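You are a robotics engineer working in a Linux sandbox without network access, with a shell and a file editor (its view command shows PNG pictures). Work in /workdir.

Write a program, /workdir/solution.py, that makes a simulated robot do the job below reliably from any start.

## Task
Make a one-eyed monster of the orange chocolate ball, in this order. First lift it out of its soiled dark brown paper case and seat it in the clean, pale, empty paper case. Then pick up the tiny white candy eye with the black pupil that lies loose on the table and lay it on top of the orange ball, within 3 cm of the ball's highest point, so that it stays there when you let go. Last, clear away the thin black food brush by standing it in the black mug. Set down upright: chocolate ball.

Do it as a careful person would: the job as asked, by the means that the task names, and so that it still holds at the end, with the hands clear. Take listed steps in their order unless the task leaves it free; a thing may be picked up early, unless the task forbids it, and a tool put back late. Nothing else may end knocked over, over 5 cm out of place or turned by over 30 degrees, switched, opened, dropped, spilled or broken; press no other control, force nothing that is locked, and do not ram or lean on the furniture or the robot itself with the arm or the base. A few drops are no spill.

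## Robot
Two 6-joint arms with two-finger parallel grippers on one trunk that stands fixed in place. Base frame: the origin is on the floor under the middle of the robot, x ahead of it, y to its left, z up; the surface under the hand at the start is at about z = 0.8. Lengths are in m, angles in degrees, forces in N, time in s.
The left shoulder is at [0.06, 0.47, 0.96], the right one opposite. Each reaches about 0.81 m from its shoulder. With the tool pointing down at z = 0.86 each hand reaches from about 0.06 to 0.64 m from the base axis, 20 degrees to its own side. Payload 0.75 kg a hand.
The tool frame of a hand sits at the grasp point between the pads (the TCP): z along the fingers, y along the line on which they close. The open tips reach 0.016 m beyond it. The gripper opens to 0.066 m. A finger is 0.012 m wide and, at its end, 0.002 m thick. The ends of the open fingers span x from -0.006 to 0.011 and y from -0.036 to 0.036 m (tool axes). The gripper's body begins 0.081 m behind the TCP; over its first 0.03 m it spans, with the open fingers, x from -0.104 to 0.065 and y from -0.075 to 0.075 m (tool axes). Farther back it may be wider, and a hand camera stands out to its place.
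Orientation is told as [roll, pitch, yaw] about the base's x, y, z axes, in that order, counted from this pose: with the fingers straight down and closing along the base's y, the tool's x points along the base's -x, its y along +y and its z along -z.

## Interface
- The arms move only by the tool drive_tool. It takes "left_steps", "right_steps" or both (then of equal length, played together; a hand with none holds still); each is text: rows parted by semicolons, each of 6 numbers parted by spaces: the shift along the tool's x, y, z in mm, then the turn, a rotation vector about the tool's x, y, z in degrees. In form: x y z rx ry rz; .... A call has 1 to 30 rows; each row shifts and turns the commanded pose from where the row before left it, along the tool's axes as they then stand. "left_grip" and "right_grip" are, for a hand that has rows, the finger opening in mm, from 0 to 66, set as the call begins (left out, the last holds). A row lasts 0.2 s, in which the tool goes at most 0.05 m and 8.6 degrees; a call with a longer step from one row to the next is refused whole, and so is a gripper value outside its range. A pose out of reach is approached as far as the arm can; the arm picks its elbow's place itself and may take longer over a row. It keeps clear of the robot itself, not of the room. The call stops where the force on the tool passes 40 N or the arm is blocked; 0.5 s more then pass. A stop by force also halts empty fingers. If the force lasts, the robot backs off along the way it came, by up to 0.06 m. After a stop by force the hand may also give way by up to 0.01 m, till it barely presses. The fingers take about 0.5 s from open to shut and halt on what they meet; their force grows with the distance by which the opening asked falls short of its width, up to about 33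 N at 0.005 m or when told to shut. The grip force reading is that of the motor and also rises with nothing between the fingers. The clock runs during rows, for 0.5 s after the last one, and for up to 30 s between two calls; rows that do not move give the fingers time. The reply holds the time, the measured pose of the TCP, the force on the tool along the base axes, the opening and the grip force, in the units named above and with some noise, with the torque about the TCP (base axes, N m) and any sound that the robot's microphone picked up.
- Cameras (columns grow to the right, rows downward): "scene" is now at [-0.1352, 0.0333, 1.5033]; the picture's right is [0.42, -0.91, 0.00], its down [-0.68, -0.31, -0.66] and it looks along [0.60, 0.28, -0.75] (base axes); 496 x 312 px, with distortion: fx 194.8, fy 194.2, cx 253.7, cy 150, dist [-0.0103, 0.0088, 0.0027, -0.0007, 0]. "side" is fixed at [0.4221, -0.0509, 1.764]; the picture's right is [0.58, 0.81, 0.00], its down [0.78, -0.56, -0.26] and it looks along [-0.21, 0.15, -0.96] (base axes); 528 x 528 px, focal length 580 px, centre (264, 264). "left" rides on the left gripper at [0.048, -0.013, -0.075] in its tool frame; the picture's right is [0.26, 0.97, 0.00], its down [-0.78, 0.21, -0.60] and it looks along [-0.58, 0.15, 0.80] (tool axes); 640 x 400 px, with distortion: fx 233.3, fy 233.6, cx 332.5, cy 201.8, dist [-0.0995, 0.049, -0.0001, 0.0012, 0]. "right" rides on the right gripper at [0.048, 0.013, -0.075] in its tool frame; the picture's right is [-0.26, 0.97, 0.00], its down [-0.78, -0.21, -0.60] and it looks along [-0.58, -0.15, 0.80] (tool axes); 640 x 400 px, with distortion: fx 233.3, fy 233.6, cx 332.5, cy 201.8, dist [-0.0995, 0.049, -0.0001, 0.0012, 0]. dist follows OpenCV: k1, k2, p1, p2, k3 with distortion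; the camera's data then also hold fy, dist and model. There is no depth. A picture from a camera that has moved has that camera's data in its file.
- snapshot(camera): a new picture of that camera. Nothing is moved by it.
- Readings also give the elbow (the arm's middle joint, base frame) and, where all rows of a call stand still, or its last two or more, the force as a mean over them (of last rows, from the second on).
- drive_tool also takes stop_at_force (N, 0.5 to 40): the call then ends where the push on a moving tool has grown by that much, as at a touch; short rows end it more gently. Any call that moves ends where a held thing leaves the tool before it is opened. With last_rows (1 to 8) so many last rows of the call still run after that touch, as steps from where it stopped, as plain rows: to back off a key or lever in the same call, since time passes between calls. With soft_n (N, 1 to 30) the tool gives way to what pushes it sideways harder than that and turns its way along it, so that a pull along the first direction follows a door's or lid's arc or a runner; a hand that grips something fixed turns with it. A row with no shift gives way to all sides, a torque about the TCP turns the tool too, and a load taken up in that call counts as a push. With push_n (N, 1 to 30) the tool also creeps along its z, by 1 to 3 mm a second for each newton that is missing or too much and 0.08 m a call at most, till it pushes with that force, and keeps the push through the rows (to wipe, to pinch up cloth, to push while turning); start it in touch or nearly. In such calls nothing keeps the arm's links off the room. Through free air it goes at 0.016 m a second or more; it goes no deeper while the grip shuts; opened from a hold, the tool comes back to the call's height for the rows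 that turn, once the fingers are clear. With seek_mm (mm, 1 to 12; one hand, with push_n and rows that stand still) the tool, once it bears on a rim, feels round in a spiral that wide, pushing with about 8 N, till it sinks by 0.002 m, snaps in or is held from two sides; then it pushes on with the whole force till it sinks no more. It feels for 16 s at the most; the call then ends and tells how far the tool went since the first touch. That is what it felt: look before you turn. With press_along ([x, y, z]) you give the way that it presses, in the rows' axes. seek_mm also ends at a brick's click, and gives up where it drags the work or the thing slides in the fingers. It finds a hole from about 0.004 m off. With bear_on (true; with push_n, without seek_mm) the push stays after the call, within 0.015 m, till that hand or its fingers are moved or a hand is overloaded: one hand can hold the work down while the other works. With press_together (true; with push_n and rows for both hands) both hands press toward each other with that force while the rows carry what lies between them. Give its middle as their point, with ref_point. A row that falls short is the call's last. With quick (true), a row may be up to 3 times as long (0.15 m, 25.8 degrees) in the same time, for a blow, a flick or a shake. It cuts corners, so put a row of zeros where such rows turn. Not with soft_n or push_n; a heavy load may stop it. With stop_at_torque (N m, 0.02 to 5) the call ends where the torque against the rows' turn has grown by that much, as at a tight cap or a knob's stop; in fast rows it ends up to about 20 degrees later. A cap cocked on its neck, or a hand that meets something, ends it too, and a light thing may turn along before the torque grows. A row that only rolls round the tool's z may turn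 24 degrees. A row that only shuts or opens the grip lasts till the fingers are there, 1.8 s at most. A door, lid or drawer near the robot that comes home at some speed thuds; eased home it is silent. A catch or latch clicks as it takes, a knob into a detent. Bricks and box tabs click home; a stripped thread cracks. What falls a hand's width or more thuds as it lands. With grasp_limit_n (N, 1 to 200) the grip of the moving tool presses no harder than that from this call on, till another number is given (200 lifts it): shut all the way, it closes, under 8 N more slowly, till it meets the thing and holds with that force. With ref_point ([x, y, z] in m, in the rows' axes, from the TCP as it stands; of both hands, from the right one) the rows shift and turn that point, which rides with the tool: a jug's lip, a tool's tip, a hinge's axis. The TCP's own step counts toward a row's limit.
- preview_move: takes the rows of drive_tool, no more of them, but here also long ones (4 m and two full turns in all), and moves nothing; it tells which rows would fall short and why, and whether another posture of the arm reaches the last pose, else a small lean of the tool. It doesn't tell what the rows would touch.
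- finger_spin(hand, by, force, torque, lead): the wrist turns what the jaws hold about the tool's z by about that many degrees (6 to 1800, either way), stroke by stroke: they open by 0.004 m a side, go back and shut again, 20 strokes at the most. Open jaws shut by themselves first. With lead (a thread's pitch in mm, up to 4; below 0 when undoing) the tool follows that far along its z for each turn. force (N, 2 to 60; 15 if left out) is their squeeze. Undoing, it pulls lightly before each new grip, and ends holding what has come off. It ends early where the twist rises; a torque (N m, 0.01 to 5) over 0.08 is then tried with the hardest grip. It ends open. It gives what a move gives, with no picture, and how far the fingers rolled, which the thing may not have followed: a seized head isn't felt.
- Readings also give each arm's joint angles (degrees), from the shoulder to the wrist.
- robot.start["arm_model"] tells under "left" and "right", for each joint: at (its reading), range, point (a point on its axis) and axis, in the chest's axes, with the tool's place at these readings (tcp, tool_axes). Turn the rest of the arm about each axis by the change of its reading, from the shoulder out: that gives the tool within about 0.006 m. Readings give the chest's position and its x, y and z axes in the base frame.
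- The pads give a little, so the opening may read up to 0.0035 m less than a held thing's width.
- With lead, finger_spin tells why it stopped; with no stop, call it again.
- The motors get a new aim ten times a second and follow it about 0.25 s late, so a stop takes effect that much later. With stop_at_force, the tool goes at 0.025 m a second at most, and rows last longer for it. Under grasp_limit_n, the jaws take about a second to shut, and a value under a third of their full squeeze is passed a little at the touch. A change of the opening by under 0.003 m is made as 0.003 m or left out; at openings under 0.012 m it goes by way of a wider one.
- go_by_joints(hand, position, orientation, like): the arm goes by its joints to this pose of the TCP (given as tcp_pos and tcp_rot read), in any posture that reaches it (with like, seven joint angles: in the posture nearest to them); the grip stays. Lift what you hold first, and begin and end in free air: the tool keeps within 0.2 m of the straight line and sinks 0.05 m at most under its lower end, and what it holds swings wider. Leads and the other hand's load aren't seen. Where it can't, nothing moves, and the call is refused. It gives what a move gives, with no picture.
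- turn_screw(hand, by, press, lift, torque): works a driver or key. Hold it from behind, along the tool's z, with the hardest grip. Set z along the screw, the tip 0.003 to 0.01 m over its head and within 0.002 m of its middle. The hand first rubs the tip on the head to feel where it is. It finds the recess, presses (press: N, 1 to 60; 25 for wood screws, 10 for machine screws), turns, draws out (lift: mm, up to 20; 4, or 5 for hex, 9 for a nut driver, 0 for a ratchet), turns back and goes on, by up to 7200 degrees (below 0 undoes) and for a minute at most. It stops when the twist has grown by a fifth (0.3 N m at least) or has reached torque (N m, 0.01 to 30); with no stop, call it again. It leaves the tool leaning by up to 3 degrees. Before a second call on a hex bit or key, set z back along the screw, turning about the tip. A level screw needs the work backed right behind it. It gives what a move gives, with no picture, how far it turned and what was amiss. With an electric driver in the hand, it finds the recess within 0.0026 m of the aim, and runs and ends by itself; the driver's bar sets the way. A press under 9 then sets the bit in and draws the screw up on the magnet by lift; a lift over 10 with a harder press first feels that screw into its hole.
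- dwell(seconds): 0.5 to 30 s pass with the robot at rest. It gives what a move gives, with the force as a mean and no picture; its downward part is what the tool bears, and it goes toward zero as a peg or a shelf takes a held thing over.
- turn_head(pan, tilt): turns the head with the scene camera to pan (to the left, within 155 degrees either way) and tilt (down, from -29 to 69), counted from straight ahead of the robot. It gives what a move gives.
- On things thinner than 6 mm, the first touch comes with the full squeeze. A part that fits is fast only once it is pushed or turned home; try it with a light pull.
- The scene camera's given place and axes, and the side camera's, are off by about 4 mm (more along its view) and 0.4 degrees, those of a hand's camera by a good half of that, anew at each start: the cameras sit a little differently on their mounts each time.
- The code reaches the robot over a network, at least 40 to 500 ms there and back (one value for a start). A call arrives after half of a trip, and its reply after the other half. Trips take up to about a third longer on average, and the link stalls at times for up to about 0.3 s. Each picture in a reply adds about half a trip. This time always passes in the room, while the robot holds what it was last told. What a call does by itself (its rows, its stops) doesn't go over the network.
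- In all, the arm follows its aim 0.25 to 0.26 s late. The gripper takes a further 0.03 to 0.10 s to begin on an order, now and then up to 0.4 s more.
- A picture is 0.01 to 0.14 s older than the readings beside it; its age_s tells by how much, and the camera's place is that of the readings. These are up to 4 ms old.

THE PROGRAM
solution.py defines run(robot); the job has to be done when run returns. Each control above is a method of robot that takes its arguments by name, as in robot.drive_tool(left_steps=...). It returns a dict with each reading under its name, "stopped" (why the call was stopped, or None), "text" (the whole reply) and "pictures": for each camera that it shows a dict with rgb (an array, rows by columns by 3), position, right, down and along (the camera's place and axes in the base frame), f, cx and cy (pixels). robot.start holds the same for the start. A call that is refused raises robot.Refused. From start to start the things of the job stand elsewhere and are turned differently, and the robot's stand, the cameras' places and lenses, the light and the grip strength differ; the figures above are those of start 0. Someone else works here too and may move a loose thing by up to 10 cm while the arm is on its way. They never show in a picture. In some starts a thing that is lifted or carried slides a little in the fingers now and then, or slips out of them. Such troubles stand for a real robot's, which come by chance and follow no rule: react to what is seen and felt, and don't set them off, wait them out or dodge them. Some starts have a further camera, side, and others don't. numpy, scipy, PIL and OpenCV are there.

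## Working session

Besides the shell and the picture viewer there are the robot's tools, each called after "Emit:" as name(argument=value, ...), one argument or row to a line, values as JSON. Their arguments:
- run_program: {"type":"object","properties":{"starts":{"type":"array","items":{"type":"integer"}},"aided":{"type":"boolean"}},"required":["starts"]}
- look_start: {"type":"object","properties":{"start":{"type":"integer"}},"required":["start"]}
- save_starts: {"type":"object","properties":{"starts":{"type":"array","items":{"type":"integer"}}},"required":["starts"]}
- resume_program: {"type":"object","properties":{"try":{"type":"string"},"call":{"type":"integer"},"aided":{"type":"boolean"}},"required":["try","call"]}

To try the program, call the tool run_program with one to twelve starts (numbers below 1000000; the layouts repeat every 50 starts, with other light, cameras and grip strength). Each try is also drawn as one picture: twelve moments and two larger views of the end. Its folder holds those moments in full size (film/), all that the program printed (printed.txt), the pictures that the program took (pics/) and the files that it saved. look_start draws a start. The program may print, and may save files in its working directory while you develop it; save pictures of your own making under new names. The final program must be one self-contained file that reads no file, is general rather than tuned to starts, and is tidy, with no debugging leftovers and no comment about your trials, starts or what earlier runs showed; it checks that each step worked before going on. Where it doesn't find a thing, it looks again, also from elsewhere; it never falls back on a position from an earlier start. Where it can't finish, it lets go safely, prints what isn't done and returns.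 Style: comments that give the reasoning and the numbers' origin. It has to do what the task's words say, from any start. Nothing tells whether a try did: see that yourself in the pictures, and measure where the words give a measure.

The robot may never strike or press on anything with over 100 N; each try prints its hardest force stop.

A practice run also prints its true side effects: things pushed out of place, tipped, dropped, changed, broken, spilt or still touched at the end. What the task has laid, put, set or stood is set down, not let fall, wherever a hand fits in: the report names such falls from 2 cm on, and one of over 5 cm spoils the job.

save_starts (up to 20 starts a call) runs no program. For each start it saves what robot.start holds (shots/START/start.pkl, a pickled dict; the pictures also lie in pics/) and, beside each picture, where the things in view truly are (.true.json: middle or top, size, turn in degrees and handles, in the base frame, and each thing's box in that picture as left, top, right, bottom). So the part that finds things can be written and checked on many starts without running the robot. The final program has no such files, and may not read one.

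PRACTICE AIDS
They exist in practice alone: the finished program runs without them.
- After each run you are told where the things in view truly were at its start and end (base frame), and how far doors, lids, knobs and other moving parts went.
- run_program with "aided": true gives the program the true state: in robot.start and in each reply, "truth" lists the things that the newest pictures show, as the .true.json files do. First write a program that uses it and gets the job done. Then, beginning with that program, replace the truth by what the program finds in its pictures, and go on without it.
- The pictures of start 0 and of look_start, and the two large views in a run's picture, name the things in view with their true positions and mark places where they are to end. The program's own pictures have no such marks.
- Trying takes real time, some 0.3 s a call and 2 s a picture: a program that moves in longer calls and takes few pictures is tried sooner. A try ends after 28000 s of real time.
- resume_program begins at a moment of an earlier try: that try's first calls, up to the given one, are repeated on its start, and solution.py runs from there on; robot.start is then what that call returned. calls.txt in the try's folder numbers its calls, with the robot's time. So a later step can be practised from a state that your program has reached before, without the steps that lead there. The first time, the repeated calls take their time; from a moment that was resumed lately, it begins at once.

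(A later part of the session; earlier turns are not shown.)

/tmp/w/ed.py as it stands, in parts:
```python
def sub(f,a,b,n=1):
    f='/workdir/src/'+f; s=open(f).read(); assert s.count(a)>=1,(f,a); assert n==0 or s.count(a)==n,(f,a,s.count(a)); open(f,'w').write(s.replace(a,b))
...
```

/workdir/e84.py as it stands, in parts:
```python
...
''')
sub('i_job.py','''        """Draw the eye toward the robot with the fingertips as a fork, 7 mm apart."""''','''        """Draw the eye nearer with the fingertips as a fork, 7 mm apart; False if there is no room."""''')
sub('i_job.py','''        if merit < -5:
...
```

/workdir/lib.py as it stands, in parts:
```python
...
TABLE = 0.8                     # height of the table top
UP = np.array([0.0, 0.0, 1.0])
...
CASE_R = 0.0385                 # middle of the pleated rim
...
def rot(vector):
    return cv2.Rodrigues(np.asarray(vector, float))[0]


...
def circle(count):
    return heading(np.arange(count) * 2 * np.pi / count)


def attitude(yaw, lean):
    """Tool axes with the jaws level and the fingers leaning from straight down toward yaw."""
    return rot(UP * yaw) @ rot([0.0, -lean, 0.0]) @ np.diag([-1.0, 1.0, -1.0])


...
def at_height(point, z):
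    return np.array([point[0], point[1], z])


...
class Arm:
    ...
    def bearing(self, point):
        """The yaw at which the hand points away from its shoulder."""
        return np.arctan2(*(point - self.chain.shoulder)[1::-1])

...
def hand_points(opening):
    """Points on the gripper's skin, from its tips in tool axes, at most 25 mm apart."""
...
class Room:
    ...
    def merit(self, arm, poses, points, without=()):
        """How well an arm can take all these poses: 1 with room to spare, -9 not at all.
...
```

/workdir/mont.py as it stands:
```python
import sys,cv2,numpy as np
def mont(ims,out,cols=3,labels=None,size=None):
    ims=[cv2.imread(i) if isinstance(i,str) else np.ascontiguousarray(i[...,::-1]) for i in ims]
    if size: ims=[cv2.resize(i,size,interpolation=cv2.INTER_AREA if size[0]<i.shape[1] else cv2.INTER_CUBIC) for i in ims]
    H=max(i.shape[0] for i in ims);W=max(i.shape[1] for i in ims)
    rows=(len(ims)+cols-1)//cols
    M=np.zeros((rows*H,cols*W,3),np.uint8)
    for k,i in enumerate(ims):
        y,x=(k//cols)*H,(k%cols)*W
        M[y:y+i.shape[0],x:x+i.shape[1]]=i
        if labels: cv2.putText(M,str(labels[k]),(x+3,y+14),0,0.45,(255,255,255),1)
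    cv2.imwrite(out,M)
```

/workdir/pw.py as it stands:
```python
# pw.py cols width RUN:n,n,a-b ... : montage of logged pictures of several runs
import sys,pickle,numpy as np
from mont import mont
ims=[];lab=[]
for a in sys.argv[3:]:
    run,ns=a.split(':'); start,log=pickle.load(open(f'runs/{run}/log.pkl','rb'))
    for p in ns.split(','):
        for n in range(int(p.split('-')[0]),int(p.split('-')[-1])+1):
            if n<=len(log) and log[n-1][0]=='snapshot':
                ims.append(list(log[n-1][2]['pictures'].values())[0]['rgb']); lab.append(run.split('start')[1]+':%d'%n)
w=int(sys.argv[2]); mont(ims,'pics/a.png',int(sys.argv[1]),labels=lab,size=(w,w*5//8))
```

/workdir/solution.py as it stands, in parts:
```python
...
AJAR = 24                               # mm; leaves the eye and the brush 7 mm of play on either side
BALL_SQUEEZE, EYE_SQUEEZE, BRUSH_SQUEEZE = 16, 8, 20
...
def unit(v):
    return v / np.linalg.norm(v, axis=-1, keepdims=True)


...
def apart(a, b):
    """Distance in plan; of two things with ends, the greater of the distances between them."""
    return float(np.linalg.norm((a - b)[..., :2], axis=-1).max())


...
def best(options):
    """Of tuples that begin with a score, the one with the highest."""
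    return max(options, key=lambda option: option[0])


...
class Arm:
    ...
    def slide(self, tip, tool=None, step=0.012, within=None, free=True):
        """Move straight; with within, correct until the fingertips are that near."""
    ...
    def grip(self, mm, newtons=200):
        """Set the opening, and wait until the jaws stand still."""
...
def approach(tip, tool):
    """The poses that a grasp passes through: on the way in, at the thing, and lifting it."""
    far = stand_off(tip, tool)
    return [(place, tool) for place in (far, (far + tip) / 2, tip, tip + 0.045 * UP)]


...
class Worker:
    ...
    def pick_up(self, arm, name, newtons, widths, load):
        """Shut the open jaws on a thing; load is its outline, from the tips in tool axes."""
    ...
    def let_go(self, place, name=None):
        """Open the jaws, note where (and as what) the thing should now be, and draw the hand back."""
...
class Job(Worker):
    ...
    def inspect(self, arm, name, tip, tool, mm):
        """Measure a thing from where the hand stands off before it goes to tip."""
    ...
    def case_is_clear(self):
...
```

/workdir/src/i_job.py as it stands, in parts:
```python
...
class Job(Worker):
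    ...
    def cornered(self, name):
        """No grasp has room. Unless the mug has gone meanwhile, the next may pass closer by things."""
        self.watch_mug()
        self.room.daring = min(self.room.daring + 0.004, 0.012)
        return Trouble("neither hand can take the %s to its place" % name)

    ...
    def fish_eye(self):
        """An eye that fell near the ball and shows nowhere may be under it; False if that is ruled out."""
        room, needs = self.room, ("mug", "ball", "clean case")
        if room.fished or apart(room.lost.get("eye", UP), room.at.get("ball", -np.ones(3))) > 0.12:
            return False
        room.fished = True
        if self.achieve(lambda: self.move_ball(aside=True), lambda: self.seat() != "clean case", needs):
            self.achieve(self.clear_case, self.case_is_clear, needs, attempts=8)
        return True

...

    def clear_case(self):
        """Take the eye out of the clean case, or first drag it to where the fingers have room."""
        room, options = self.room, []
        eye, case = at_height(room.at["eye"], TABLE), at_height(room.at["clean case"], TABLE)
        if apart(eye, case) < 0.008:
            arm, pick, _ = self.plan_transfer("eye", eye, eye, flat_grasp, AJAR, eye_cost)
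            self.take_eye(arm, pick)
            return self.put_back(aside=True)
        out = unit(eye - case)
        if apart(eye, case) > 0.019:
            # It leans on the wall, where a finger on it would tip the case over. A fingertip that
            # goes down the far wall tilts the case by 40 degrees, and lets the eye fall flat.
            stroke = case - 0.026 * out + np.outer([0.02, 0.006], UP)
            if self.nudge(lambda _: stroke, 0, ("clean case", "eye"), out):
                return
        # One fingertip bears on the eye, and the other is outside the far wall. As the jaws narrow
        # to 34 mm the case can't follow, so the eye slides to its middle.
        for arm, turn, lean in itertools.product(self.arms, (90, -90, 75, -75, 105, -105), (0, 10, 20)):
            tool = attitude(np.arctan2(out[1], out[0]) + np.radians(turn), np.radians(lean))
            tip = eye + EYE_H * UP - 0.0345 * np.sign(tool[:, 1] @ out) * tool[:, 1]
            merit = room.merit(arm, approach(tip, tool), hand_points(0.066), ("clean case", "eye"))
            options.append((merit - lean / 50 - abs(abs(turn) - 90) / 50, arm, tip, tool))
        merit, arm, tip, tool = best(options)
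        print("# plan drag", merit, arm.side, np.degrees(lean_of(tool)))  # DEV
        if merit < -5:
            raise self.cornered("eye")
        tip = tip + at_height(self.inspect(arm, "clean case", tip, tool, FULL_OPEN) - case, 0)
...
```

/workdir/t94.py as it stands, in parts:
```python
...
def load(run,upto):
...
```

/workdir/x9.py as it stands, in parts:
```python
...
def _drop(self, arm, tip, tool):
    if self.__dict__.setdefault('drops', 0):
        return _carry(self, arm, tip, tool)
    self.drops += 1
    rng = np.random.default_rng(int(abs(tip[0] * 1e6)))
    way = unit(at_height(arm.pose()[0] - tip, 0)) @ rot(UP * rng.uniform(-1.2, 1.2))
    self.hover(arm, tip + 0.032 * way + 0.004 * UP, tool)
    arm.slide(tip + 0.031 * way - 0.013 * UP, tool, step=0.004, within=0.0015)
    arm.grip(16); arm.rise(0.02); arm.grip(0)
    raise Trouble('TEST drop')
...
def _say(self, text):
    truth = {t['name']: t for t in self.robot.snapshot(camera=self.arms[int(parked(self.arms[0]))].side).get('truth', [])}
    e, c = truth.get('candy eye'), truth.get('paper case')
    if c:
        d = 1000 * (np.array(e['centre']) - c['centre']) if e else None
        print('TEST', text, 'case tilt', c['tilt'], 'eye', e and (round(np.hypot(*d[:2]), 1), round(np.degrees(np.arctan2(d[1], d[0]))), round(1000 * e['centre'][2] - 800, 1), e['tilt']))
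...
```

```bash
cd /workdir && cat > t95.py <<'EOF'
from t94 import *
for run,n in (('060_start206',177),('060_start205',133),('060_start203',140)):
    m,job=load(run,n); globals().update({k:v for k,v in vars(m).items() if not k.startswith('__')})
    room=job.room; print({k:np.round(v,2).tolist() for k,v in room.at.items()})
    case=at_height(room.at['clean case'],TABLE); t=time.time(); res=[]
    shell=np.vstack([0.024*circle(12), CASE_R*circle(12)+0.029*UP])+case
    for arm,turn,side,lean in itertools.product(job.arms,range(-90,91,30),(1,-1),(-40,-20,0,20,40)):
        level=attitude(arm.bearing(case)+np.radians(turn),np.radians(lean)); across=side*level[:,1]
        pick=rot(-np.radians(28)*np.cross(UP,across))@level; tip=case-0.034*across+0.02*UP
        first=room.merit(arm,[(tip,pick),(tip-0.04*pick[:,2],pick),(tip+0.05*UP,pick)],hand_points(0.024),['clean case','eye'])
        if first<-5: continue
        for off in (-90,-60,-30,0,30,60,90):
            axis=rot(np.radians(off)*UP)@np.cross(UP,across)
            def pose(a,sh):
                R=rot(np.radians(a)*axis); return at_height(tip+sh,TABLE+0.006-((shell-tip)@R.T)[:,2].min()),R@pick
            sp=[(room.merit(arm,[pose(a,sh) for a in (105,70,35)],hand_points(0),['clean case','eye']),k) for k,sh in enumerate([np.zeros(3),*0.08*circle(8)])]
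            ok=[(round(float(a),1),k) for a,k in sp if a>0.2]
            if ok and first>0.2: res.append(1); print(arm.side,turn,side,lean,off,round(first,2),ok) if len(res)%6==1 else 0
    print(len(res),time.time()-t)
EOF
timeout 560 python t95.py | cut -c1-200
```

```text
{'mug': [0.48, 0.27, 0.9], 'soiled case': [0.48, -0.04, 0.83], 'clean case': [0.45, 0.07, 0.83], 'brush': [[0.36, 0.28, 0.8], [0.36, 0.12, 0.8]], 'ball': [0.41, 0.15, 0.83], 'eye': [0.45, 0.05, 0.8]}
left 0 1 40 -30 1.0 [(0.2, 6)]
2 0.6099081039428711
{'mug': [0.42, 0.23, 0.9], 'soiled case': [0.43, -0.09, 0.83], 'clean case': [0.43, 0.09, 0.83], 'brush': [[0.27, 0.26, 0.8], [0.3, 0.11, 0.8]], 'ball': [0.51, 0.14, 0.83], 'eye': [0.41, 0.08, 0.8]}
right 0 -1 40 0 1.0 [(0.7, 4)]
1 0.6860089302062988
{'mug': [0.39, 0.25, 0.9], 'soiled case': [0.43, -0.08, 0.83], 'clean case': [0.4, 0.07, 0.83], 'brush': [[0.31, 0.1, 0.8], [0.33, -0.06, 0.8]], 'ball': [0.48, 0.11, 0.83]}
right 0 1 20 0 0.47 [(0.2, 5), (1.0, 6), (1.0, 7), (0.8, 8)]
2 0.86055588722229
```

```bash
cd /workdir && cat > x10.py <<'EOF'

RESUME = ('060_start206', 178)
def tilt_case(self, case, out, degrees):
    room, options = self.room, []
    pivot, turn = case - 0.024 * out, rot(np.radians(degrees) * np.cross(out, UP))
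    for arm, yaw, side, lean in itertools.product(self.arms, range(-90, 91, 15), (1, -1), (10, 25, 40)):
        level = attitude(arm.bearing(case) + np.radians(yaw), np.radians(lean))
        inward = side * level[:, 1]
        tip, tool = case - 0.034 * inward + 0.02 * UP, rot(np.radians(28) * np.cross(inward, UP)) @ level
        tilted = pivot + 0.006 * UP + turn @ (tip - pivot), turn @ tool
        merit = room.merit(arm, approach(tip, tool) + [tilted], hand_points(AJAR / 1000), ("clean case", "eye"))
        options.append((merit - lean / 50 - abs(yaw) / 500, arm, tip, tool, tilted))
    merit, arm, tip, tool, tilted = best(options)
    print('TEST plan', merit, arm.side, tool[:, 2], tool[:, 1] @ out, sum(o[0] > -1 for o in options))
    shift = at_height(self.inspect(arm, "clean case", tip, tool, AJAR) - case, 0)
    arm.slide(tip + shift - 0.015 * tool[:, 2], tool, within=0.002)
    arm.slide(tip + shift, tool, step=0.005, free=False)
    arm.grip(0, 8)
    print('TEST grip', arm.opening, arm.squeeze); _say(self, 'gripped')
    arm.slide(tip + shift + 0.006 * UP, tool, free=False)
    arm.slide(tilted[0] + shift, tilted[1], free=False); _say(self, 'tilted')
    arm.slide(tip + shift + 0.006 * UP, tool, free=False)
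    arm.slide(tip + shift + 0.002 * UP, tool, free=False); _say(self, 'back')
    arm.grip(AJAR)
    arm.slide(tip + shift - 0.04 * tool[:, 2], tool, step=0.008, free=False); _say(self, 'off')
def EXP(job):
    room = job.room
    for degrees in (35, 42):
        eye, case = at_height(room.at["eye"], TABLE), at_height(room.at["clean case"], TABLE)
        tilt_case(job, case, unit(eye - case), degrees)
        clear = job.case_is_clear(); _say(job, 'clear %s %.1f' % (clear, 1000 * apart(room.at['eye'], room.at['clean case'])))
        if apart(room.at['eye'], room.at['clean case']) < 0.0205: break
EOF
./build.sh src/z_dev.py x9.py x10.py && python -c "import ast;ast.parse(open('solution.py').read());print('ok')"; sed -n 176,180p runs/060_start206/calls.txt
```

```text
ok
176 380.3 s drive_tool
177 380.7 s snapshot
178 381.2 s snapshot
179 384.9 s drive_tool
180 390.6 s drive_tool
```

Emit:
resume_program(
  try="060_start206",
  call=178,
  aided=true,
)

```text
start 206: the program ran to its end; ended at 445 s after 20 calls; force stops 0; side effects: none; picture: runs/061_start206/film.png
truly, at the start (base frame, m): chocolate bomb middle [0.48, -0.04, 0.833], turned -90.0 degrees; paper case middle [0.448, 0.076, 0.814], turned -179.0 degrees; candy eye middle [0.316, 0.109, 0.802], turned 76.0 degrees; food brush middle [0.354, 0.205, 0.803], turned -91.0 degrees; mug middle [0.478, 0.257, 0.847], turned -74.0 degrees; soiled paper case middle [0.48, -0.04, 0.814], turned -90.0 degrees
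truly, at the end (base frame, m): chocolate bomb middle [0.407, 0.158, 0.832], turned -78.0 degrees; paper case middle [0.449, 0.077, 0.814], turned -177.0 degrees; candy eye middle [0.453, 0.095, 0.803], turned -156.0 degrees; food brush middle [0.354, 0.205, 0.803], turned -91.0 degrees; mug middle [0.478, 0.257, 0.847], turned -74.0 degrees; soiled paper case middle [0.48, -0.04, 0.814], turned -90.0 degrees; left eye of the bomb middle [0.705, 0.11, 0.866], turned -79.0 degrees; right eye of the bomb middle [0.713, 0.094, 0.866], turned -116.0 degrees; chocolate bomb with eyes middle [0.711, 0.103, 0.833], turned -90.0 degrees; paper case of the bomb with eyes middle [0.712, 0.1, 0.815], turned -70.0 degrees; small bowl middle [0.767, 0.044, 0.82], turned -90.0 degrees; skeleton hand ornament middle [0.698, 0.268, 0.821], turned -90.0 degrees; short flameless candle middle [0.748, -0.138, 0.875], turned -50.0 degrees; string lights middle [0.811, 0.128, 0.81]; round piping nozzle middle [0.572, -0.344, 0.814], turned -4.0 degrees; right table drawer middle [0.521, -0.22, 0.683], slid to 0.0 (shut 0.0, open 0.36)
truly, parts that move: left table drawer slides from 0 (shut) to 360 (open) mm: 0 at the start, 0 to 0 on the way, 0 at the end; right table drawer slides from 0 (shut) to 360 (open) mm: 0 at the start, 0 to 0 on the way, 0 at the end
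 83 Trouble: the eye isn't where it was
116 Trouble: TEST drop
134 Giving up: the eye is nowhere to be seen
178 TEST seen 22.4 case tilt 0 eye (np.float64(22.8), -105, 6.0, 66)
178 TEST plan 0.8 left [ 0.45  0.2  -0.87] -0.7604415908720771 10
185 TEST grip 0.0003 32.6
186 TEST gripped case tilt 3 eye (np.float64(22.8), -105, 6.0, 62)
189 TEST tilted case tilt 33 eye (np.float64(10.2), 79, 12.0, 147)
192 TEST back case tilt 2 eye (np.float64(19.6), 75, 5.0, 178)
195 TEST off case tilt 0 eye (np.float64(18.4), 77, 3.0, 180)
198 TEST clear False 19.5 case tilt 0 eye (np.float64(18.4), 77, 3.0, 180)
```

```bash
cd /workdir && cp /tmp/src_e84/i_job.py src/i_job.py && cat > e85.py <<'EOF'
from ed import *
sub('i_job.py','''    def clear_case(self):
        """Take the eye out of the clean case, or first drag it to where the fingers have room."""
''','''    def tilt_case(self, case, out):
        """Take the clean case by its wall, and for a moment raise the side that out points to."""
        room, options = self.room, []
        # It turns about the far edge of its floor. The wall flares by 28 degrees, so at 38 it overhangs.
        pivot, turn = case - 0.024 * out, rot(np.radians(38) * np.cross(out, UP))
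        for arm, yaw, side, lean in itertools.product(self.arms, range(-90, 91, 15), (1, -1), (10, 25, 40)):
            level = attitude(arm.bearing(case) + np.radians(yaw), np.radians(lean))
            inward = side * level[:, 1]
            tip, tool = case - 0.034 * inward + 0.02 * UP, rot(np.radians(28) * np.cross(inward, UP)) @ level
            poses = [(tip, tool), (tip + 0.006 * UP, tool),
                     (pivot + 0.006 * UP + turn @ (tip - pivot), turn @ tool)]
            merit = room.merit(arm, approach(tip, tool) + poses, hand_points(AJAR / 1000),
                               ("clean case", "eye"))
            options.append((merit - lean / 50 - abs(yaw) / 500, arm, poses))
        merit, arm, poses = best(options)
        print("# plan tilt", merit, arm.side)  # DEV
        if merit < -5:
            raise self.cornered("eye")
        shift = at_height(self.inspect(arm, "clean case", *poses[0], AJAR) - case, 0)
        (tip, tool), lifted, tilted = ((tip + shift, tool) for tip, tool in poses)
        arm.slide(tip - 0.015 * tool[:, 2], tool, within=0.002)
        arm.slide(tip, tool, step=0.005, free=False)
        self.pick_up(arm, "clean case", EYE_SQUEEZE, (-0.001, 0.004), arm.load)
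        for pose in (lifted, tilted, lifted, (tip + 0.002 * UP, tool)):
            arm.slide(*pose, free=False)
        self.let_go(self.hold.place)

    def clear_case(self):
        """Take the eye out of the clean case, or first get it flat and to where the fingers have room."""
''')
sub('i_job.py','''        # One fingertip bears on the eye, and the other is outside the far wall. As the jaws narrow
        # to 34 mm the case can't follow, so the eye slides to its middle.
        out = unit(eye - case)
''','''        out = unit(eye - case)
        # Lying flat it gets 19 mm from the axis. At 23 it leans on the wall, and a finger on it
        # would tip the case over.
        if apart(eye, case) > 0.021:
            return self.tilt_case(case, out)
        # One fingertip bears on the eye, and the other is outside the far wall. As the jaws narrow
        # to 34 mm the case can't follow, so the eye slides to its middle.
''')
EOF
python e85.py && cat > x10.py <<'EOF'

RESUME = ('060_start206', 178)
EOF
./build.sh src/z_dev.py x9.py x10.py && python -c "import ast;ast.parse(open('solution.py').read());print('ok')"; grep -n 'def best' -A4 src/*.py
```

```text
ok
src/b_const.py:128:def best(options):
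src/b_const.py-129-    """Of tuples that begin with a score, the one with the highest."""
src/b_const.py-130-    return max(options, key=lambda option: option[0])
src/b_const.py-131-
src/b_const.py-132-
```

Emit:
resume_program(
  try="060_start206",
  call=178,
  aided=true,
)

```text
start 206: the program ran to its end; ended at 801 s after 214 calls; force stops 0; side effects: none; picture: runs/062_start206/film.png
truly, at the start (base frame, m): chocolate bomb middle [0.48, -0.04, 0.833], turned -90.0 degrees; paper case middle [0.448, 0.076, 0.814], turned -179.0 degrees; candy eye middle [0.316, 0.109, 0.802], turned 76.0 degrees; food brush middle [0.354, 0.205, 0.803], turned -91.0 degrees; mug middle [0.478, 0.257, 0.847], turned -74.0 degrees; soiled paper case middle [0.48, -0.04, 0.814], turned -90.0 degrees
truly, at the end (base frame, m): chocolate bomb middle [0.45, 0.068, 0.833], turned -82.0 degrees; paper case middle [0.452, 0.068, 0.814], turned 170.0 degrees; candy eye middle [0.448, 0.069, 0.867], turned -100.0 degrees; food brush middle [0.354, 0.205, 0.803], turned -91.0 degrees; mug middle [0.478, 0.257, 0.847], turned -74.0 degrees; round piping nozzle middle [0.572, -0.344, 0.814], turned -4.0 degrees; round-tip piping bag middle [0.569, -0.438, 0.82]; grass piping nozzle middle [0.651, -0.344, 0.814], turned -177.0 degrees; grass-tip piping bag middle [0.652, -0.438, 0.821]; soiled paper case middle [0.48, -0.04, 0.814], turned -90.0 degrees; left table drawer middle [0.521, 0.42, 0.683], slid to 0.0 (shut 0.0, open 0.36)
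truly, parts that move: right table drawer slides from 0 (shut) to 360 (open) mm: 0 at the start, 0 to 0 on the way, 0 at the end; left table drawer slides from 0 (shut) to 360 (open) mm: 0 at the start, 0 to 0 on the way, 0 at the end
 83 Trouble: the eye isn't where it was
116 Trouble: TEST drop
134 Giving up: the eye is nowhere to be seen
178 TEST seen 22.4 case tilt 0 eye (np.float64(22.8), -105, 6.0, 66)
196 TEST seen 19.5 case tilt 0 eye (np.float64(18.2), 81, 3.0, 180)
216 TEST seen 15.9 case tilt 0 eye (np.float64(14.6), 74, 3.0, 180)
234 TEST seen 16.7 case tilt 0 eye (np.float64(16.5), 76, 3.0, 180)
250 TEST seen 16.6 case tilt 0 eye (np.float64(15.8), 72, 3.0, 180)
267 TEST seen 4.4 case tilt 0 eye (np.float64(2.0), 90, 3.0, 180)
391 All done.
```

```bash
cd /workdir && sed -i 's/self.achieve(self.clear_case, self.case_is_clear, needs, attempts=8)/self.achieve(self.clear_case, self.case_is_clear, needs, attempts=12)/' src/i_job.py && sed -i 's/tip + 0.031 \* way - 0.013 \* UP/tip + 0.029 * way - 0.012 * UP/' x9.py && ./build.sh src/z_dev.py x9.py && grep -c 'attempts=12' solution.py && tail -3 solution.py; awk '$1>=90 && $1<=150' runs/060_start203/out.txt | grep -i 'in case\|Trouble\|Giving\|search\|blots' | cut -c1-140 | head -20
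```

```text
1
Job.clear_case = _clear2
Job.stow_brush = lambda self: None
Job.brush_is_in_mug = lambda self: True
 92 Trouble: TEST drop
106 # blots []
108 # blots []
108 Giving up: the eye is nowhere to be seen
```

Emit:
run_program(
  starts=[207,208,209,210,211,238],
  aided=true,
)

```text
start 207: the program ran to its end; ended at 353 s after 197 calls; force stops 0; side effects: none; picture: runs/063_start207/film.png
truly, at the start (base frame, m): chocolate bomb middle [0.43, -0.09, 0.833], turned -90.0 degrees; paper case middle [0.395, 0.032, 0.814], turned -3.0 degrees; candy eye middle [0.281, 0.002, 0.802], turned 89.0 degrees; food brush middle [0.269, 0.118, 0.803], turned 59.0 degrees; mug middle [0.424, 0.298, 0.847], turned -175.0 degrees; soiled paper case middle [0.43, -0.09, 0.814], turned -90.0 degrees; skeleton hand ornament middle [0.648, 0.218, 0.821], turned -90.0 degrees; left eye of the bomb middle [0.656, 0.06, 0.866], turned -79.0 degrees; right eye of the bomb middle [0.663, 0.044, 0.866], turned -116.0 degrees; chocolate bomb with eyes middle [0.662, 0.053, 0.833], turned -90.0 degrees; left table drawer middle [0.471, 0.37, 0.683], slid to 0.0 (shut 0.0, open 0.36); paper case of the bomb with eyes middle [0.662, 0.05, 0.815], turned -70.0 degrees
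truly, at the end (base frame, m): chocolate bomb middle [0.393, 0.031, 0.833], turned -79.0 degrees; paper case middle [0.395, 0.032, 0.814], turned -3.0 degrees; candy eye middle [0.392, 0.028, 0.867], turned -48.0 degrees; food brush middle [0.269, 0.118, 0.803], turned 59.0 degrees; mug middle [0.424, 0.298, 0.847], turned -175.0 degrees; round piping nozzle middle [0.522, -0.394, 0.814], turned -4.0 degrees; round-tip piping bag middle [0.519, -0.488, 0.82]; soiled paper case middle [0.43, -0.09, 0.814], turned -90.0 degrees; grass piping nozzle middle [0.601, -0.394, 0.814], turned -177.0 degrees; candle remote middle [0.58, 0.57, 0.807], turned -90.0 degrees; grass-tip piping bag middle [0.602, -0.488, 0.821]; right table drawer middle [0.471, -0.27, 0.683], slid to 0.0 (shut 0.0, open 0.36); left table drawer middle [0.471, 0.37, 0.683], slid to 0.0 (shut 0.0, open 0.36); sponge middle [0.545, 0.72, 0.816]
truly, parts that move: left table drawer slides from 0 (shut) to 360 (open) mm: 0 at the start, 0 to 0 on the way, 0 at the end; right table drawer slides from 0 (shut) to 360 (open) mm: 0 at the start, 0 to 0 on the way, 0 at the end; remote off button slides from 0 (shut) to 2 (open) mm: -0 at the start, -0 to -0 on the way, -0 at the end; remote on button slides from 0 (shut) to 2 (open) mm: -0 at the start, -0 to -0 on the way, -0 at the end; string lights switch slides from -12 (shut) to 0 (open) mm: -0 at the start, -0 to -0 on the way, -0 at the end
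 89 Trouble: TEST drop
124 Trouble: the left arm was stopped: stopped in row 12 (left hand): the held thing left the tool; the commanded pose is now the measured one
196 All done.

start 208: the program ran to its end; ended at 305 s after 174 calls; force stops 1, the hardest at 40 N; side effects: none; picture: runs/063_start208/film.png
truly, at the start (base frame, m): chocolate bomb middle [0.43, -0.14, 0.833], turned -90.0 degrees; paper case middle [0.397, -0.017, 0.814], turned -96.0 degrees; candy eye middle [0.299, -0.144, 0.802], turned 12.0 degrees; food brush middle [0.287, -0.022, 0.803], turned -106.0 degrees; mug middle [0.403, 0.171, 0.847], turned -98.0 degrees; soiled paper case middle [0.43, -0.14, 0.814], turned -90.0 degrees; round piping nozzle middle [0.522, -0.444, 0.814], turned -4.0 degrees; short flameless candle middle [0.698, -0.238, 0.875], turned -50.0 degrees; right table drawer middle [0.471, -0.32, 0.683], slid to 0.0 (shut 0.0, open 0.36); grass piping nozzle middle [0.601, -0.444, 0.814], turned -177.0 degrees; left eye of the bomb middle [0.655, 0.01, 0.866], turned -79.0 degrees; round-tip piping bag middle [0.519, -0.538, 0.82]; right eye of the bomb middle [0.663, -0.007, 0.866], turned -116.0 degrees
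truly, at the end (base frame, m): chocolate bomb middle [0.395, 0.003, 0.833], turned -73.0 degrees; paper case middle [0.398, 0.003, 0.814], turned -92.0 degrees; candy eye middle [0.395, 0.002, 0.867], turned 15.0 degrees; food brush middle [0.287, -0.022, 0.803], turned -106.0 degrees; mug middle [0.403, 0.171, 0.847], turned -98.0 degrees; round piping nozzle middle [0.522, -0.444, 0.814], turned -4.0 degrees; soiled paper case middle [0.43, -0.14, 0.814], turned -90.0 degrees; remote off button middle [0.566, 0.52, 0.815], slid to -0.0 (shut 0.0, open 0.002); round-tip piping bag middle [0.519, -0.538, 0.82]; candle remote middle [0.58, 0.52, 0.807], turned -90.0 degrees; remote on button middle [0.601, 0.52, 0.815], slid to -0.0 (shut 0.0, open 0.002); grass piping nozzle middle [0.601, -0.444, 0.814], turned -177.0 degrees; sponge middle [0.545, 0.67, 0.816]; right table drawer middle [0.471, -0.32, 0.683], slid to 0.0 (shut 0.0, open 0.36); grass-tip piping bag middle [0.602, -0.538, 0.821]; left table drawer middle [0.471, 0.32, 0.683], slid to 0.0 (shut 0.0, open 0.36)
truly, parts that move: right table drawer slides from 0 (shut) to 360 (open) mm: 0 at the start, 0 to 0 on the way, 0 at the end; left table drawer slides from 0 (shut) to 360 (open) mm: 0 at the start, 0 to 0 on the way, 0 at the end; remote on button slides from 0 (shut) to 2 (open) mm: -0 at the start, -0 to -0 on the way, -0 at the end; remote off button slides from 0 (shut) to 2 (open) mm: -0 at the start, -0 to -0 on the way, -0 at the end; dial turns from 0 (shut) to 355 (open) degrees: 0 at the start, 0 to 0 on the way, 0 at the end; string lights switch slides from -12 (shut) to 0 (open) mm: -0 at the start, -0 to -0 on the way, -0 at the end
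 82 Trouble: the right arm was stopped: stopped in row 2 (right hand): the force on the tool passed its limit at 40 N (the readings are from after the stop); the commanded pose is now the measured one
113 Trouble: TEST drop
173 All done.

start 209: the program ran to its end; ended at 640 s after 335 calls; force stops 0; side effects: none; picture: runs/063_start209/film.png
truly, at the start (base frame, m): chocolate bomb middle [0.43, -0.09, 0.833], turned -90.0 degrees; paper case middle [0.407, 0.074, 0.814], turned -72.0 degrees; candy eye middle [0.244, -0.076, 0.802], turned -97.0 degrees; food brush middle [0.293, 0.12, 0.803], turned -127.0 degrees; mug middle [0.331, 0.291, 0.847], turned 86.0 degrees; soiled paper case middle [0.43, -0.09, 0.814], turned -90.0 degrees; left eye of the bomb middle [0.655, 0.06, 0.866], turned -79.0 degrees
truly, at the end (base frame, m): chocolate bomb middle [0.347, 0.11, 0.833], turned -111.0 degrees; paper case middle [0.348, 0.109, 0.814], turned -66.0 degrees; candy eye middle [0.349, 0.11, 0.867], turned 106.0 degrees; food brush middle [0.293, 0.12, 0.803], turned -127.0 degrees; mug middle [0.331, 0.291, 0.847], turned 86.0 degrees; round piping nozzle middle [0.522, -0.394, 0.814], turned -4.0 degrees; round-tip piping bag middle [0.519, -0.488, 0.82]; soiled paper case middle [0.43, -0.09, 0.814], turned -90.0 degrees; grass piping nozzle middle [0.601, -0.394, 0.814], turned -177.0 degrees; candle remote middle [0.58, 0.57, 0.807], turned -90.0 degrees; grass-tip piping bag middle [0.602, -0.488, 0.821]; right table drawer middle [0.471, -0.27, 0.683], slid to 0.0 (shut 0.0, open 0.36); left table drawer middle [0.471, 0.37, 0.683], slid to 0.0 (shut 0.0, open 0.36); sponge middle [0.545, 0.72, 0.816]
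truly, parts that move: right table drawer slides from 0 (shut) to 360 (open) mm: 0 at the start, 0 to 0 on the way, 0 at the end; left table drawer slides from 0 (shut) to 360 (open) mm: 0 at the start, 0 to 0 on the way, 0 at the end; remote off button slides from 0 (shut) to 2 (open) mm: -0 at the start, -0 to -0 on the way, -0 at the end; remote on button slides from 0 (shut) to 2 (open) mm: -0 at the start, -0 to -0 on the way, -0 at the end; string lights switch slides from -12 (shut) to 0 (open) mm: -0 at the start, -0 to -0 on the way, -0 at the end
 87 Trouble: TEST drop
 97 Giving up: the eye is nowhere to be seen
141 TEST seen 22.4 case tilt 0 eye (np.float64(21.8), -106, 6.0, 133)
157 TEST seen 21.8 case tilt 0 eye (np.float64(22.2), 54, 6.0, 131)
172 TEST seen 18.7 case tilt 0 eye (np.float64(17.7), -133, 3.0, 0)
187 TEST seen 6.3 case tilt 0 eye (np.float64(6.7), -63, 3.0, 0)
262 Trouble: the clean case isn't where it was
334 All done.

start 210: the program ran to its end; ended at 260 s after 139 calls; force stops 0; side effects: none; picture: runs/063_start210/film.png
truly, at the start (base frame, m): chocolate bomb middle [0.43, -0.09, 0.833], turned -90.0 degrees; paper case middle [0.427, 0.068, 0.814], turned -154.0 degrees; candy eye middle [0.273, 0.009, 0.802], turned 160.0 degrees; food brush middle [0.269, 0.141, 0.803], turned 131.0 degrees; mug middle [0.356, 0.293, 0.847], turned -178.0 degrees; soiled paper case middle [0.43, -0.09, 0.814], turned -90.0 degrees
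truly, at the end (base frame, m): chocolate bomb middle [0.427, 0.067, 0.833], turned -80.0 degrees; paper case middle [0.427, 0.068, 0.814], turned -154.0 degrees; candy eye middle [0.424, 0.069, 0.867], turned -1.0 degrees; food brush middle [0.269, 0.141, 0.803], turned 131.0 degrees; mug middle [0.356, 0.293, 0.847], turned -178.0 degrees; round piping nozzle middle [0.522, -0.394, 0.814], turned -4.0 degrees; round-tip piping bag middle [0.519, -0.488, 0.82]; remote off button middle [0.566, 0.57, 0.815], slid to -0.0 (shut 0.0, open 0.002); soiled paper case middle [0.43, -0.09, 0.814], turned -90.0 degrees; grass piping nozzle middle [0.601, -0.394, 0.814], turned -177.0 degrees; candle remote middle [0.58, 0.57, 0.807], turned -90.0 degrees; grass-tip piping bag middle [0.602, -0.488, 0.821]; right table drawer middle [0.471, -0.27, 0.683], slid to 0.0 (shut 0.0, open 0.36); left table drawer middle [0.471, 0.37, 0.683], slid to 0.0 (shut 0.0, open 0.36); sponge middle [0.545, 0.72, 0.816]
truly, parts that move: right table drawer slides from 0 (shut) to 360 (open) mm: 0 at the start, 0 to 0 on the way, 0 at the end; remote off button slides from 0 (shut) to 2 (open) mm: -0 at the start, -0 to -0 on the way, -0 at the end; left table drawer slides from 0 (shut) to 360 (open) mm: 0 at the start, 0 to 0 on the way, 0 at the end; remote on button slides from 0 (shut) to 2 (open) mm: -0 at the start, -0 to -0 on the way, -0 at the end; string lights switch slides from -12 (shut) to 0 (open) mm: -0 at the start, -0 to -0 on the way, -0 at the end
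 87 Trouble: TEST drop
138 All done.

start 211: the program ran to its end; ended at 267 s after 147 calls; force stops 0; side effects: none; picture: runs/063_start211/film.png
truly, at the start (base frame, m): chocolate bomb middle [0.48, -0.04, 0.833], turned -90.0 degrees; paper case middle [0.439, 0.071, 0.814], turned -55.0 degrees; candy eye middle [0.355, 0.084, 0.802], turned 61.0 degrees; food brush middle [0.349, 0.226, 0.803], turned 48.0 degrees; mug middle [0.484, 0.306, 0.847], turned 76.0 degrees; soiled paper case middle [0.48, -0.04, 0.814], turned -90.0 degrees
truly, at the end (base frame, m): chocolate bomb middle [0.439, 0.07, 0.833], turned -87.0 degrees; paper case middle [0.439, 0.071, 0.814], turned -55.0 degrees; candy eye middle [0.433, 0.07, 0.867], turned 79.0 degrees; food brush middle [0.349, 0.226, 0.803], turned 48.0 degrees; mug middle [0.484, 0.306, 0.847], turned 76.0 degrees; round piping nozzle middle [0.572, -0.344, 0.814], turned -4.0 degrees; round-tip piping bag middle [0.569, -0.438, 0.82]; grass piping nozzle middle [0.651, -0.344, 0.814], turned -177.0 degrees; grass-tip piping bag middle [0.652, -0.438, 0.821]; remote off button middle [0.616, 0.62, 0.815], slid to -0.0 (shut 0.0, open 0.002); soiled paper case middle [0.48, -0.04, 0.814], turned -90.0 degrees; left table drawer middle [0.521, 0.42, 0.683], slid to 0.0 (shut 0.0, open 0.36)
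truly, parts that move: remote off button slides from 0 (shut) to 2 (open) mm: -0 at the start, -0 to -0 on the way, -0 at the end; left table drawer slides from 0 (shut) to 360 (open) mm: 0 at the start, 0 to 0 on the way, 0 at the end; right table drawer slides from 0 (shut) to 360 (open) mm: 0 at the start, 0 to 0 on the way, 0 at the end; remote on button slides from 0 (shut) to 2 (open) mm: -0 at the start, -0 to -0 on the way, -0 at the end
 89 Trouble: TEST drop
146 All done.

start 238: the program ran to its end; ended at 507 s after 250 calls; force stops 0; side effects: none; picture: runs/063_start238/film.png
truly, at the start (base frame, m): chocolate bomb middle [0.43, -0.09, 0.833], turned -90.0 degrees; paper case middle [0.41, 0.101, 0.814], turned 177.0 degrees; candy eye middle [0.284, -0.026, 0.802], turned -134.0 degrees; food brush middle [0.295, 0.188, 0.803], turned 21.0 degrees; mug middle [0.43, 0.218, 0.847], turned 90.0 degrees; soiled paper case middle [0.43, -0.09, 0.814], turned -90.0 degrees; skeleton hand ornament middle [0.648, 0.218, 0.821], turned -90.0 degrees; chocolate bomb with eyes middle [0.661, 0.053, 0.833], turned -90.0 degrees
truly, at the end (base frame, m): chocolate bomb middle [0.412, 0.107, 0.833], turned -48.0 degrees; paper case middle [0.414, 0.109, 0.814], turned -179.0 degrees; candy eye middle [0.413, 0.109, 0.867], turned 44.0 degrees; food brush middle [0.295, 0.188, 0.803], turned 21.0 degrees; mug middle [0.43, 0.218, 0.847], turned 90.0 degrees; round piping nozzle middle [0.522, -0.394, 0.814], turned -4.0 degrees; round-tip piping bag middle [0.519, -0.488, 0.82]; soiled paper case middle [0.43, -0.09, 0.814], turned -90.0 degrees; grass piping nozzle middle [0.601, -0.394, 0.814], turned -177.0 degrees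; candle remote middle [0.58, 0.57, 0.807], turned -90.0 degrees; grass-tip piping bag middle [0.602, -0.488, 0.821]; right table drawer middle [0.471, -0.27, 0.683], slid to 0.0 (shut 0.0, open 0.36); left table drawer middle [0.471, 0.37, 0.683], slid to 0.0 (shut 0.0, open 0.36); sponge middle [0.545, 0.72, 0.816]
truly, parts that move: right table drawer slides from 0 (shut) to 360 (open) mm: 0 at the start, 0 to 0 on the way, 0 at the end; left table drawer slides from 0 (shut) to 360 (open) mm: 0 at the start, 0 to 0 on the way, 0 at the end; remote off button slides from 0 (shut) to 2 (open) mm: -0 at the start, -0 to -0 on the way, -0 at the end; remote on button slides from 0 (shut) to 2 (open) mm: -0 at the start, -0 to -0 on the way, -0 at the end; string lights switch slides from -12 (shut) to 0 (open) mm: -0 at the start, -0 to -0 on the way, -0 at the end
 86 Trouble: TEST drop
102 Giving up: the eye is nowhere to be seen
143 Trouble: the clean case has moved
148 Trouble: the clean case isn't where it was
249 All done.
```

```bash
cd /workdir && awk '$1>=66 && $1<=84' runs/063_start208/out.txt | cut -c1-130; python - <<'EOF'
import pickle,numpy as np
s,l=pickle.load(open('/workdir/runs/063_start208/log.pkl','rb'))
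for n in range(73,83):
    name,kw,r=l[n-1]
    print(n,name,{k:v for k,v in kw.items() if 'steps' not in k},r['right_tcp_pos'],r['right_contact_force'],r['right_opening'],r['right_finger_force'],r['right_joint angles'])
EOF
awk '$1>=130 && $1<=175' runs/063_start238/out.txt | grep -v touch | cut -c1-130; python pw.py 4 400 063_start238:128-165
```

```text
 66 # sight ball [array([-0.27, -0.15, -0.14]), array([-0.27, -0.16, -0.13]), array([-0.26, -0.16, -0.18])]
 67 # sight mug [array([-1., -2.,  0.])]
 67 # mug contrast 0.8547075589211816
 69 # sight ball [array([ 0.77,  0.28, -1.12]), array([ 0.77,  0.28, -1.12]), array([ 0.77,  0.28, -1.12])]
 71 # sight eye [array([ 0.2 , -0.35, -0.  ])]
 72 # sight mug [array([ 0., -2.,  0.])]
 72 # mug contrast 0.8623064791099809
 77 # touch [-1.18  0.21  1.47] 0.0
 78 # touch [-1.29  0.41  0.47] 0.994805368960348
 79 # touch [-1.19  0.41  0.46] 2.990409814239033
 81 # eye miss [-0.45 -1.31  0.08] 800.4612351906266 [[0.57], [0.6], [0.58]]
 82 Trouble: the right arm was stopped: stopped in row 2 (right hand): the force on the tool passed its limit at 40 N (the reading
73 drive_tool {} [0.3003, -0.1409, 0.8292] [-0.5, 0.5, 6.1] 0.0244 0.1 [53.7, 18.2, 0.0, 113.8, 0.6, 38.1, -3.7]
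132 # in hand [ 3.66 -3.56 -3.89] 0.0659 0.08333333333333333
134 # sight ball [array([ 3.12,  2.04, -2.84]), array([ 3.11,  2.04, -2.84]), array([ 3.12,  2.04, -2.84])]
134 # seated 0.14941241570768096 [  9.6  -10.    -3.19] 0.8321911972945575
136 # sight ball [array([ 0.45, -0.29, -0.25]), array([ 0.44, -0.3 , -0.25]), array([ 0.44, -0.3 , -0.24])]
136 # seated 0.19383459816962534 [  8.2  -10.    -2.94] 0.8319370681324049
138 # sight ball [array([-1.04, -1.41,  0.89]), array([-1.04, -1.41,  0.89]), array([-1.04, -1.41,  0.89])]
138 # seated 0.22948509978438159 [ 6.8  -8.6  -3.83] 0.8328269804839987
141 # sight ball [array([ 1.68, -0.54, -1.22]), array([ 1.68, -0.54, -1.23]), array([ 1.68, -0.54, -1.22])]
141 # seated 0.2122097687753049 [  8.2 -10.   -2.6] 0.8316042951072873
143 # sight clean case [array([ 1.64, 85.98,  0.  ])]
143 Trouble: the clean case has moved
148 # sight clean case []
148 Trouble: the clean case isn't where it was
164 # search clean case 0.31666666666666665 [418.85 103.27 829.  ]
166 # sight clean case [array([0.25, 5.4 , 0.  ])]
166 # in case 0.20911145 [-17.   20.6 -24. ]
168 # sight clean case [array([-0.58, -1.41,  0.  ])]
168 # in case 0.18327081 [ 11.8 -26.6 -24. ]
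170 # sight clean case [array([0.77, 1.24, 0.  ])]
173 # sight clean case [array([-1.06, -2.08,  0.  ])]
173 # plan ball right 39.99999999999999 0.5811209795213559 40 0Traceback (most recent call last):
  File "<stdin>", line 5, in <module>
KeyError: 'right_tcp_pos'
```

View /workdir/pics/a.png

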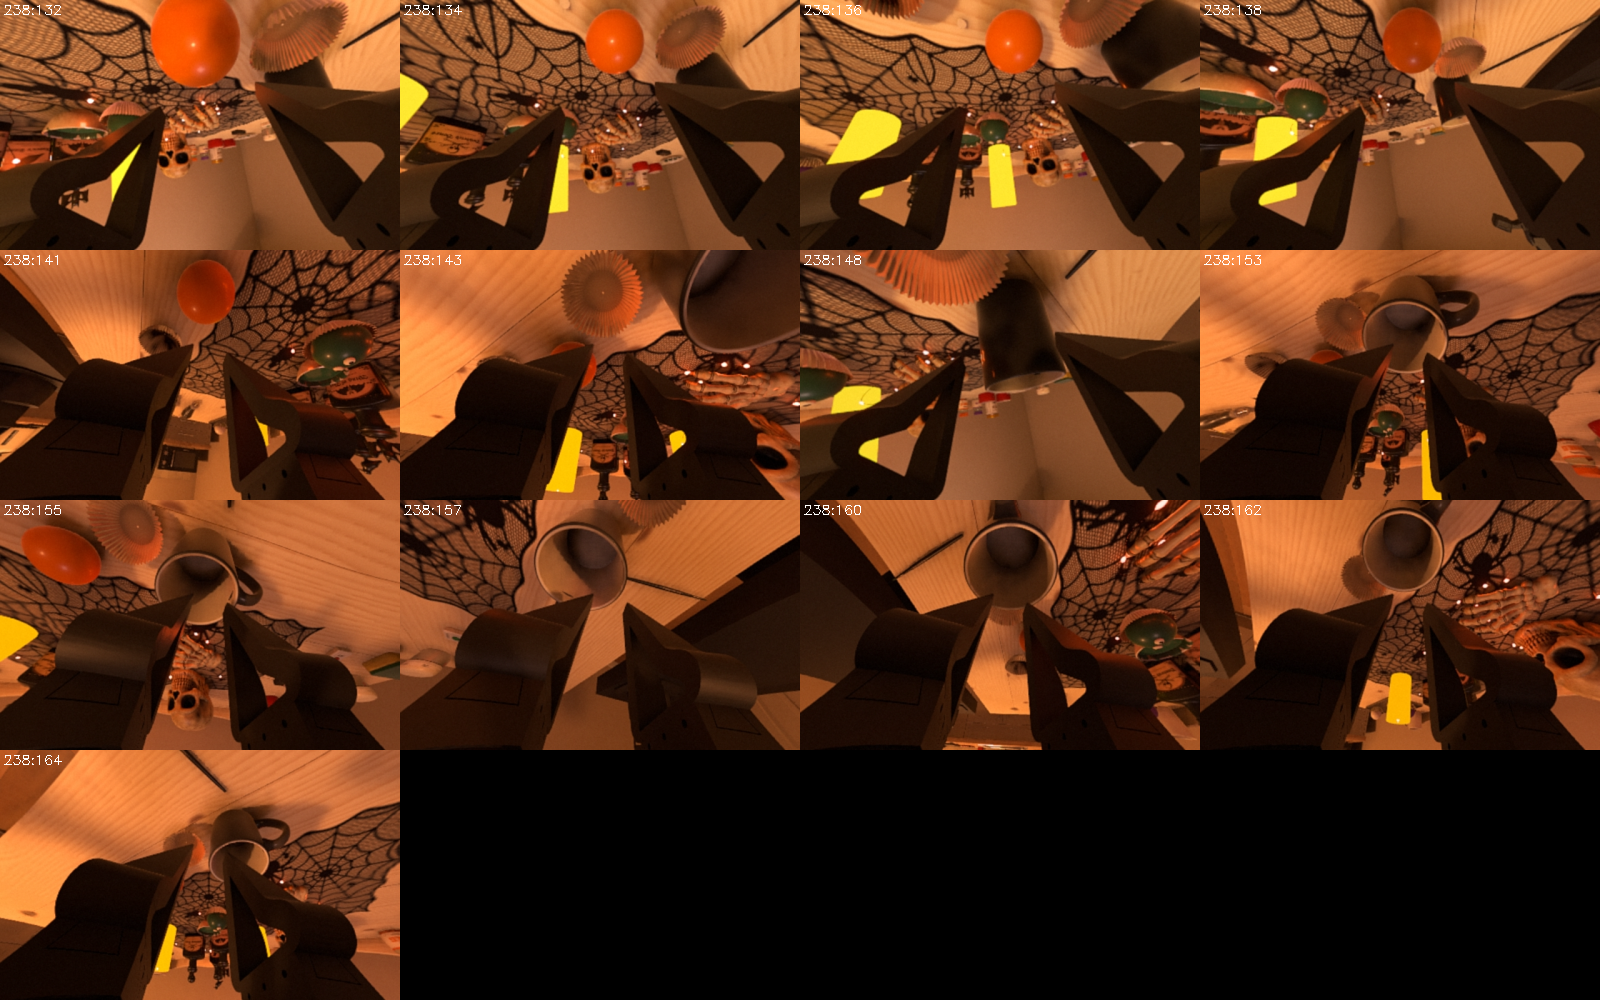

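```bash
cd /workdir && python - <<'EOF'
import pickle,numpy as np
s,l=pickle.load(open('/workdir/runs/063_start208/log.pkl','rb'))
for n in list(range(73,84))+list(range(100,112)):
    name,kw,r=l[n-1]
    if name=='snapshot': continue
    print(n,name,{k:v for k,v in kw.items() if 'steps' not in k},r['right_tcp_pos'],r['right_contact_force'],r['right_opening'],r['right_finger_force'],r['right_joint angles'])
print(l[81][2]['text'][:600])
EOF
```

```text
73 drive_tool {} [0.3003, -0.1409, 0.8292] [-0.5, 0.5, 6.1] 0.0244 0.1 [53.7, 18.2, 0.0, 113.8, 0.6, 38.1, -3.7]
75 drive_tool {} [0.3009, -0.1413, 0.8258] [2.3, 1.7, 7.0] 0.0244 0.2 [53.7, 18.5, 0.0, 114.2, 0.0, 37.2, -3.3]
76 drive_tool {} [0.2993, -0.1421, 0.8216] [1.0, 0.3, 6.0] 0.0244 0.0 [53.9, 18.9, 0.0, 114.6, 0.0, 36.6, -3.1]
77 drive_tool {} [0.2991, -0.1413, 0.8185] [1.8, 2.2, 6.7] 0.0244 0.0 [53.9, 19.3, 0.0, 114.6, 0.4, 36.0, -3.3]
78 drive_tool {} [0.299, -0.1411, 0.8175] [-1.4, -0.5, 11.8] 0.0245 0.3 [53.9, 19.5, 0.0, 114.6, 0.4, 35.9, -3.3]
79 drive_tool {} [0.2991, -0.1411, 0.8175] [-2.2, -2.6, 18.6] 0.0245 0.1 [53.9, 19.5, 0.0, 114.7, 0.4, 35.8, -3.3]
80 drive_tool {} [0.2991, -0.1411, 0.8175] [-0.2, 0.3, 12.2] 0.0244 0.1 [53.8, 19.5, 0.0, 114.7, 0.4, 35.8, -3.4]
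82 drive_tool {'right_grip': 0, 'grasp_limit_n': 8} [0.3005, -0.141, 0.8205] [-1.8, -1.2, 2.7] 0.0 4.3 [53.8, 19.1, 0.0, 114.6, 0.2, 35.9, -3.1]
83 drive_tool {} [0.3026, -0.1388, 0.8708] [1.0, 0.1, -10.6] 0.0 4.1 [53.8, 13.1, 0.0, 111.9, -0.1, 43.8, -3.2]
100 drive_tool {} [0.3029, -0.1347, 0.8217] [0.9, 2.2, 6.9] 0.024 0.0 [54.0, 20.0, 0.0, 112.7, 0.1, 37.2, -2.9]
101 drive_tool {} [0.3027, -0.1349, 0.819] [0.8, -0.2, 5.4] 0.024 0.0 [54.0, 20.3, 0.0, 112.7, 0.1, 37.0, -2.9]
102 drive_tool {} [0.3031, -0.1346, 0.8175] [1.0, -0.2, 8.6] 0.024 0.0 [54.0, 20.5, 0.0, 112.8, 0.1, 36.6, -2.8]
103 drive_tool {} [0.3031, -0.1346, 0.8175] [0.7, 2.7, 13.6] 0.024 0.0 [54.0, 20.5, 0.0, 112.8, 0.1, 36.6, -2.8]
104 drive_tool {} [0.3031, -0.1346, 0.8175] [1.2, 1.8, 12.0] 0.024 0.0 [54.0, 20.5, 0.0, 112.8, 0.1, 36.6, -2.8]
106 drive_tool {'right_grip': 0, 'grasp_limit_n': 8} [0.3056, -0.1363, 0.8174] [-4.2, -8.9, 6.4] 0.0096 8.8 [53.6, 20.5, 0.0, 112.8, 0.0, 36.6, -2.7]
107 drive_tool {} [0.3056, -0.1362, 0.8174] [-2.5, -8.7, 6.9] 0.0096 8.9 [53.6, 20.5, 0.0, 112.8, 0.0, 36.6, -2.7]
108 drive_tool {} [0.3887, -0.0464, 0.8904] [-13.3, -16.2, -0.9] 0.0097 9.2 [52.1, 33.5, 0.0, 73.9, 0.3, 62.6, -4.4]
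109 drive_tool {} [0.3908, -0.0441, 0.877] [0.8, 2.4, 5.8] 0.0097 9.3 [52.0, 34.8, 0.0, 74.4, 0.3, 60.4, -4.5]
110 drive_tool {} [0.3897, -0.0436, 0.8753] [-11.7, -16.5, -0.1] 0.0096 9.1 [52.2, 35.2, 0.0, 74.1, 0.3, 60.9, -4.4]
111 drive_tool {'right_grip': 16, 'grasp_limit_n': 200} [0.3903, -0.0429, 0.8757] [-11.7, -14.8, -0.6] 0.0156 0.1 [52.2, 35.3, 0.0, 73.7, 0.3, 61.1, -4.4]
t: 152.2
left_tcp_pos: [0.2997, 0.452, 1.0672]
left_tcp_rot: [0.2, -0.5, 0.1]
left_contact_force: [1.8, 0.6, 0.0]
left_mean force: [0.98, 0.2, 0.14]
left_wrist_torque: [0.0, 0.0, -0.01]
left_opening: 0.066
left_finger_force: 0.0
left_joint angles: [4.5, -22.7, 0.0, 111.4, -0.2, 91.0, 4.5]
left_elbow: [-0.0009, 0.4749, 1.26]
right_tcp_pos: [0.3005, -0.141, 0.8205]
right_tcp_rot: [-0.4, -10.4, 56.7]
right_contact_force: [-1.8, -1.2, 2.7]
right_mean force: [-2.42, -4.0, 9.63]
right_wrist_torque: [0.17, -0.07, -0.09]
right_opening: 0.0
right_finger_force: 4.3
right_joint angles: [53.8, 19.1, 0.0, 
```

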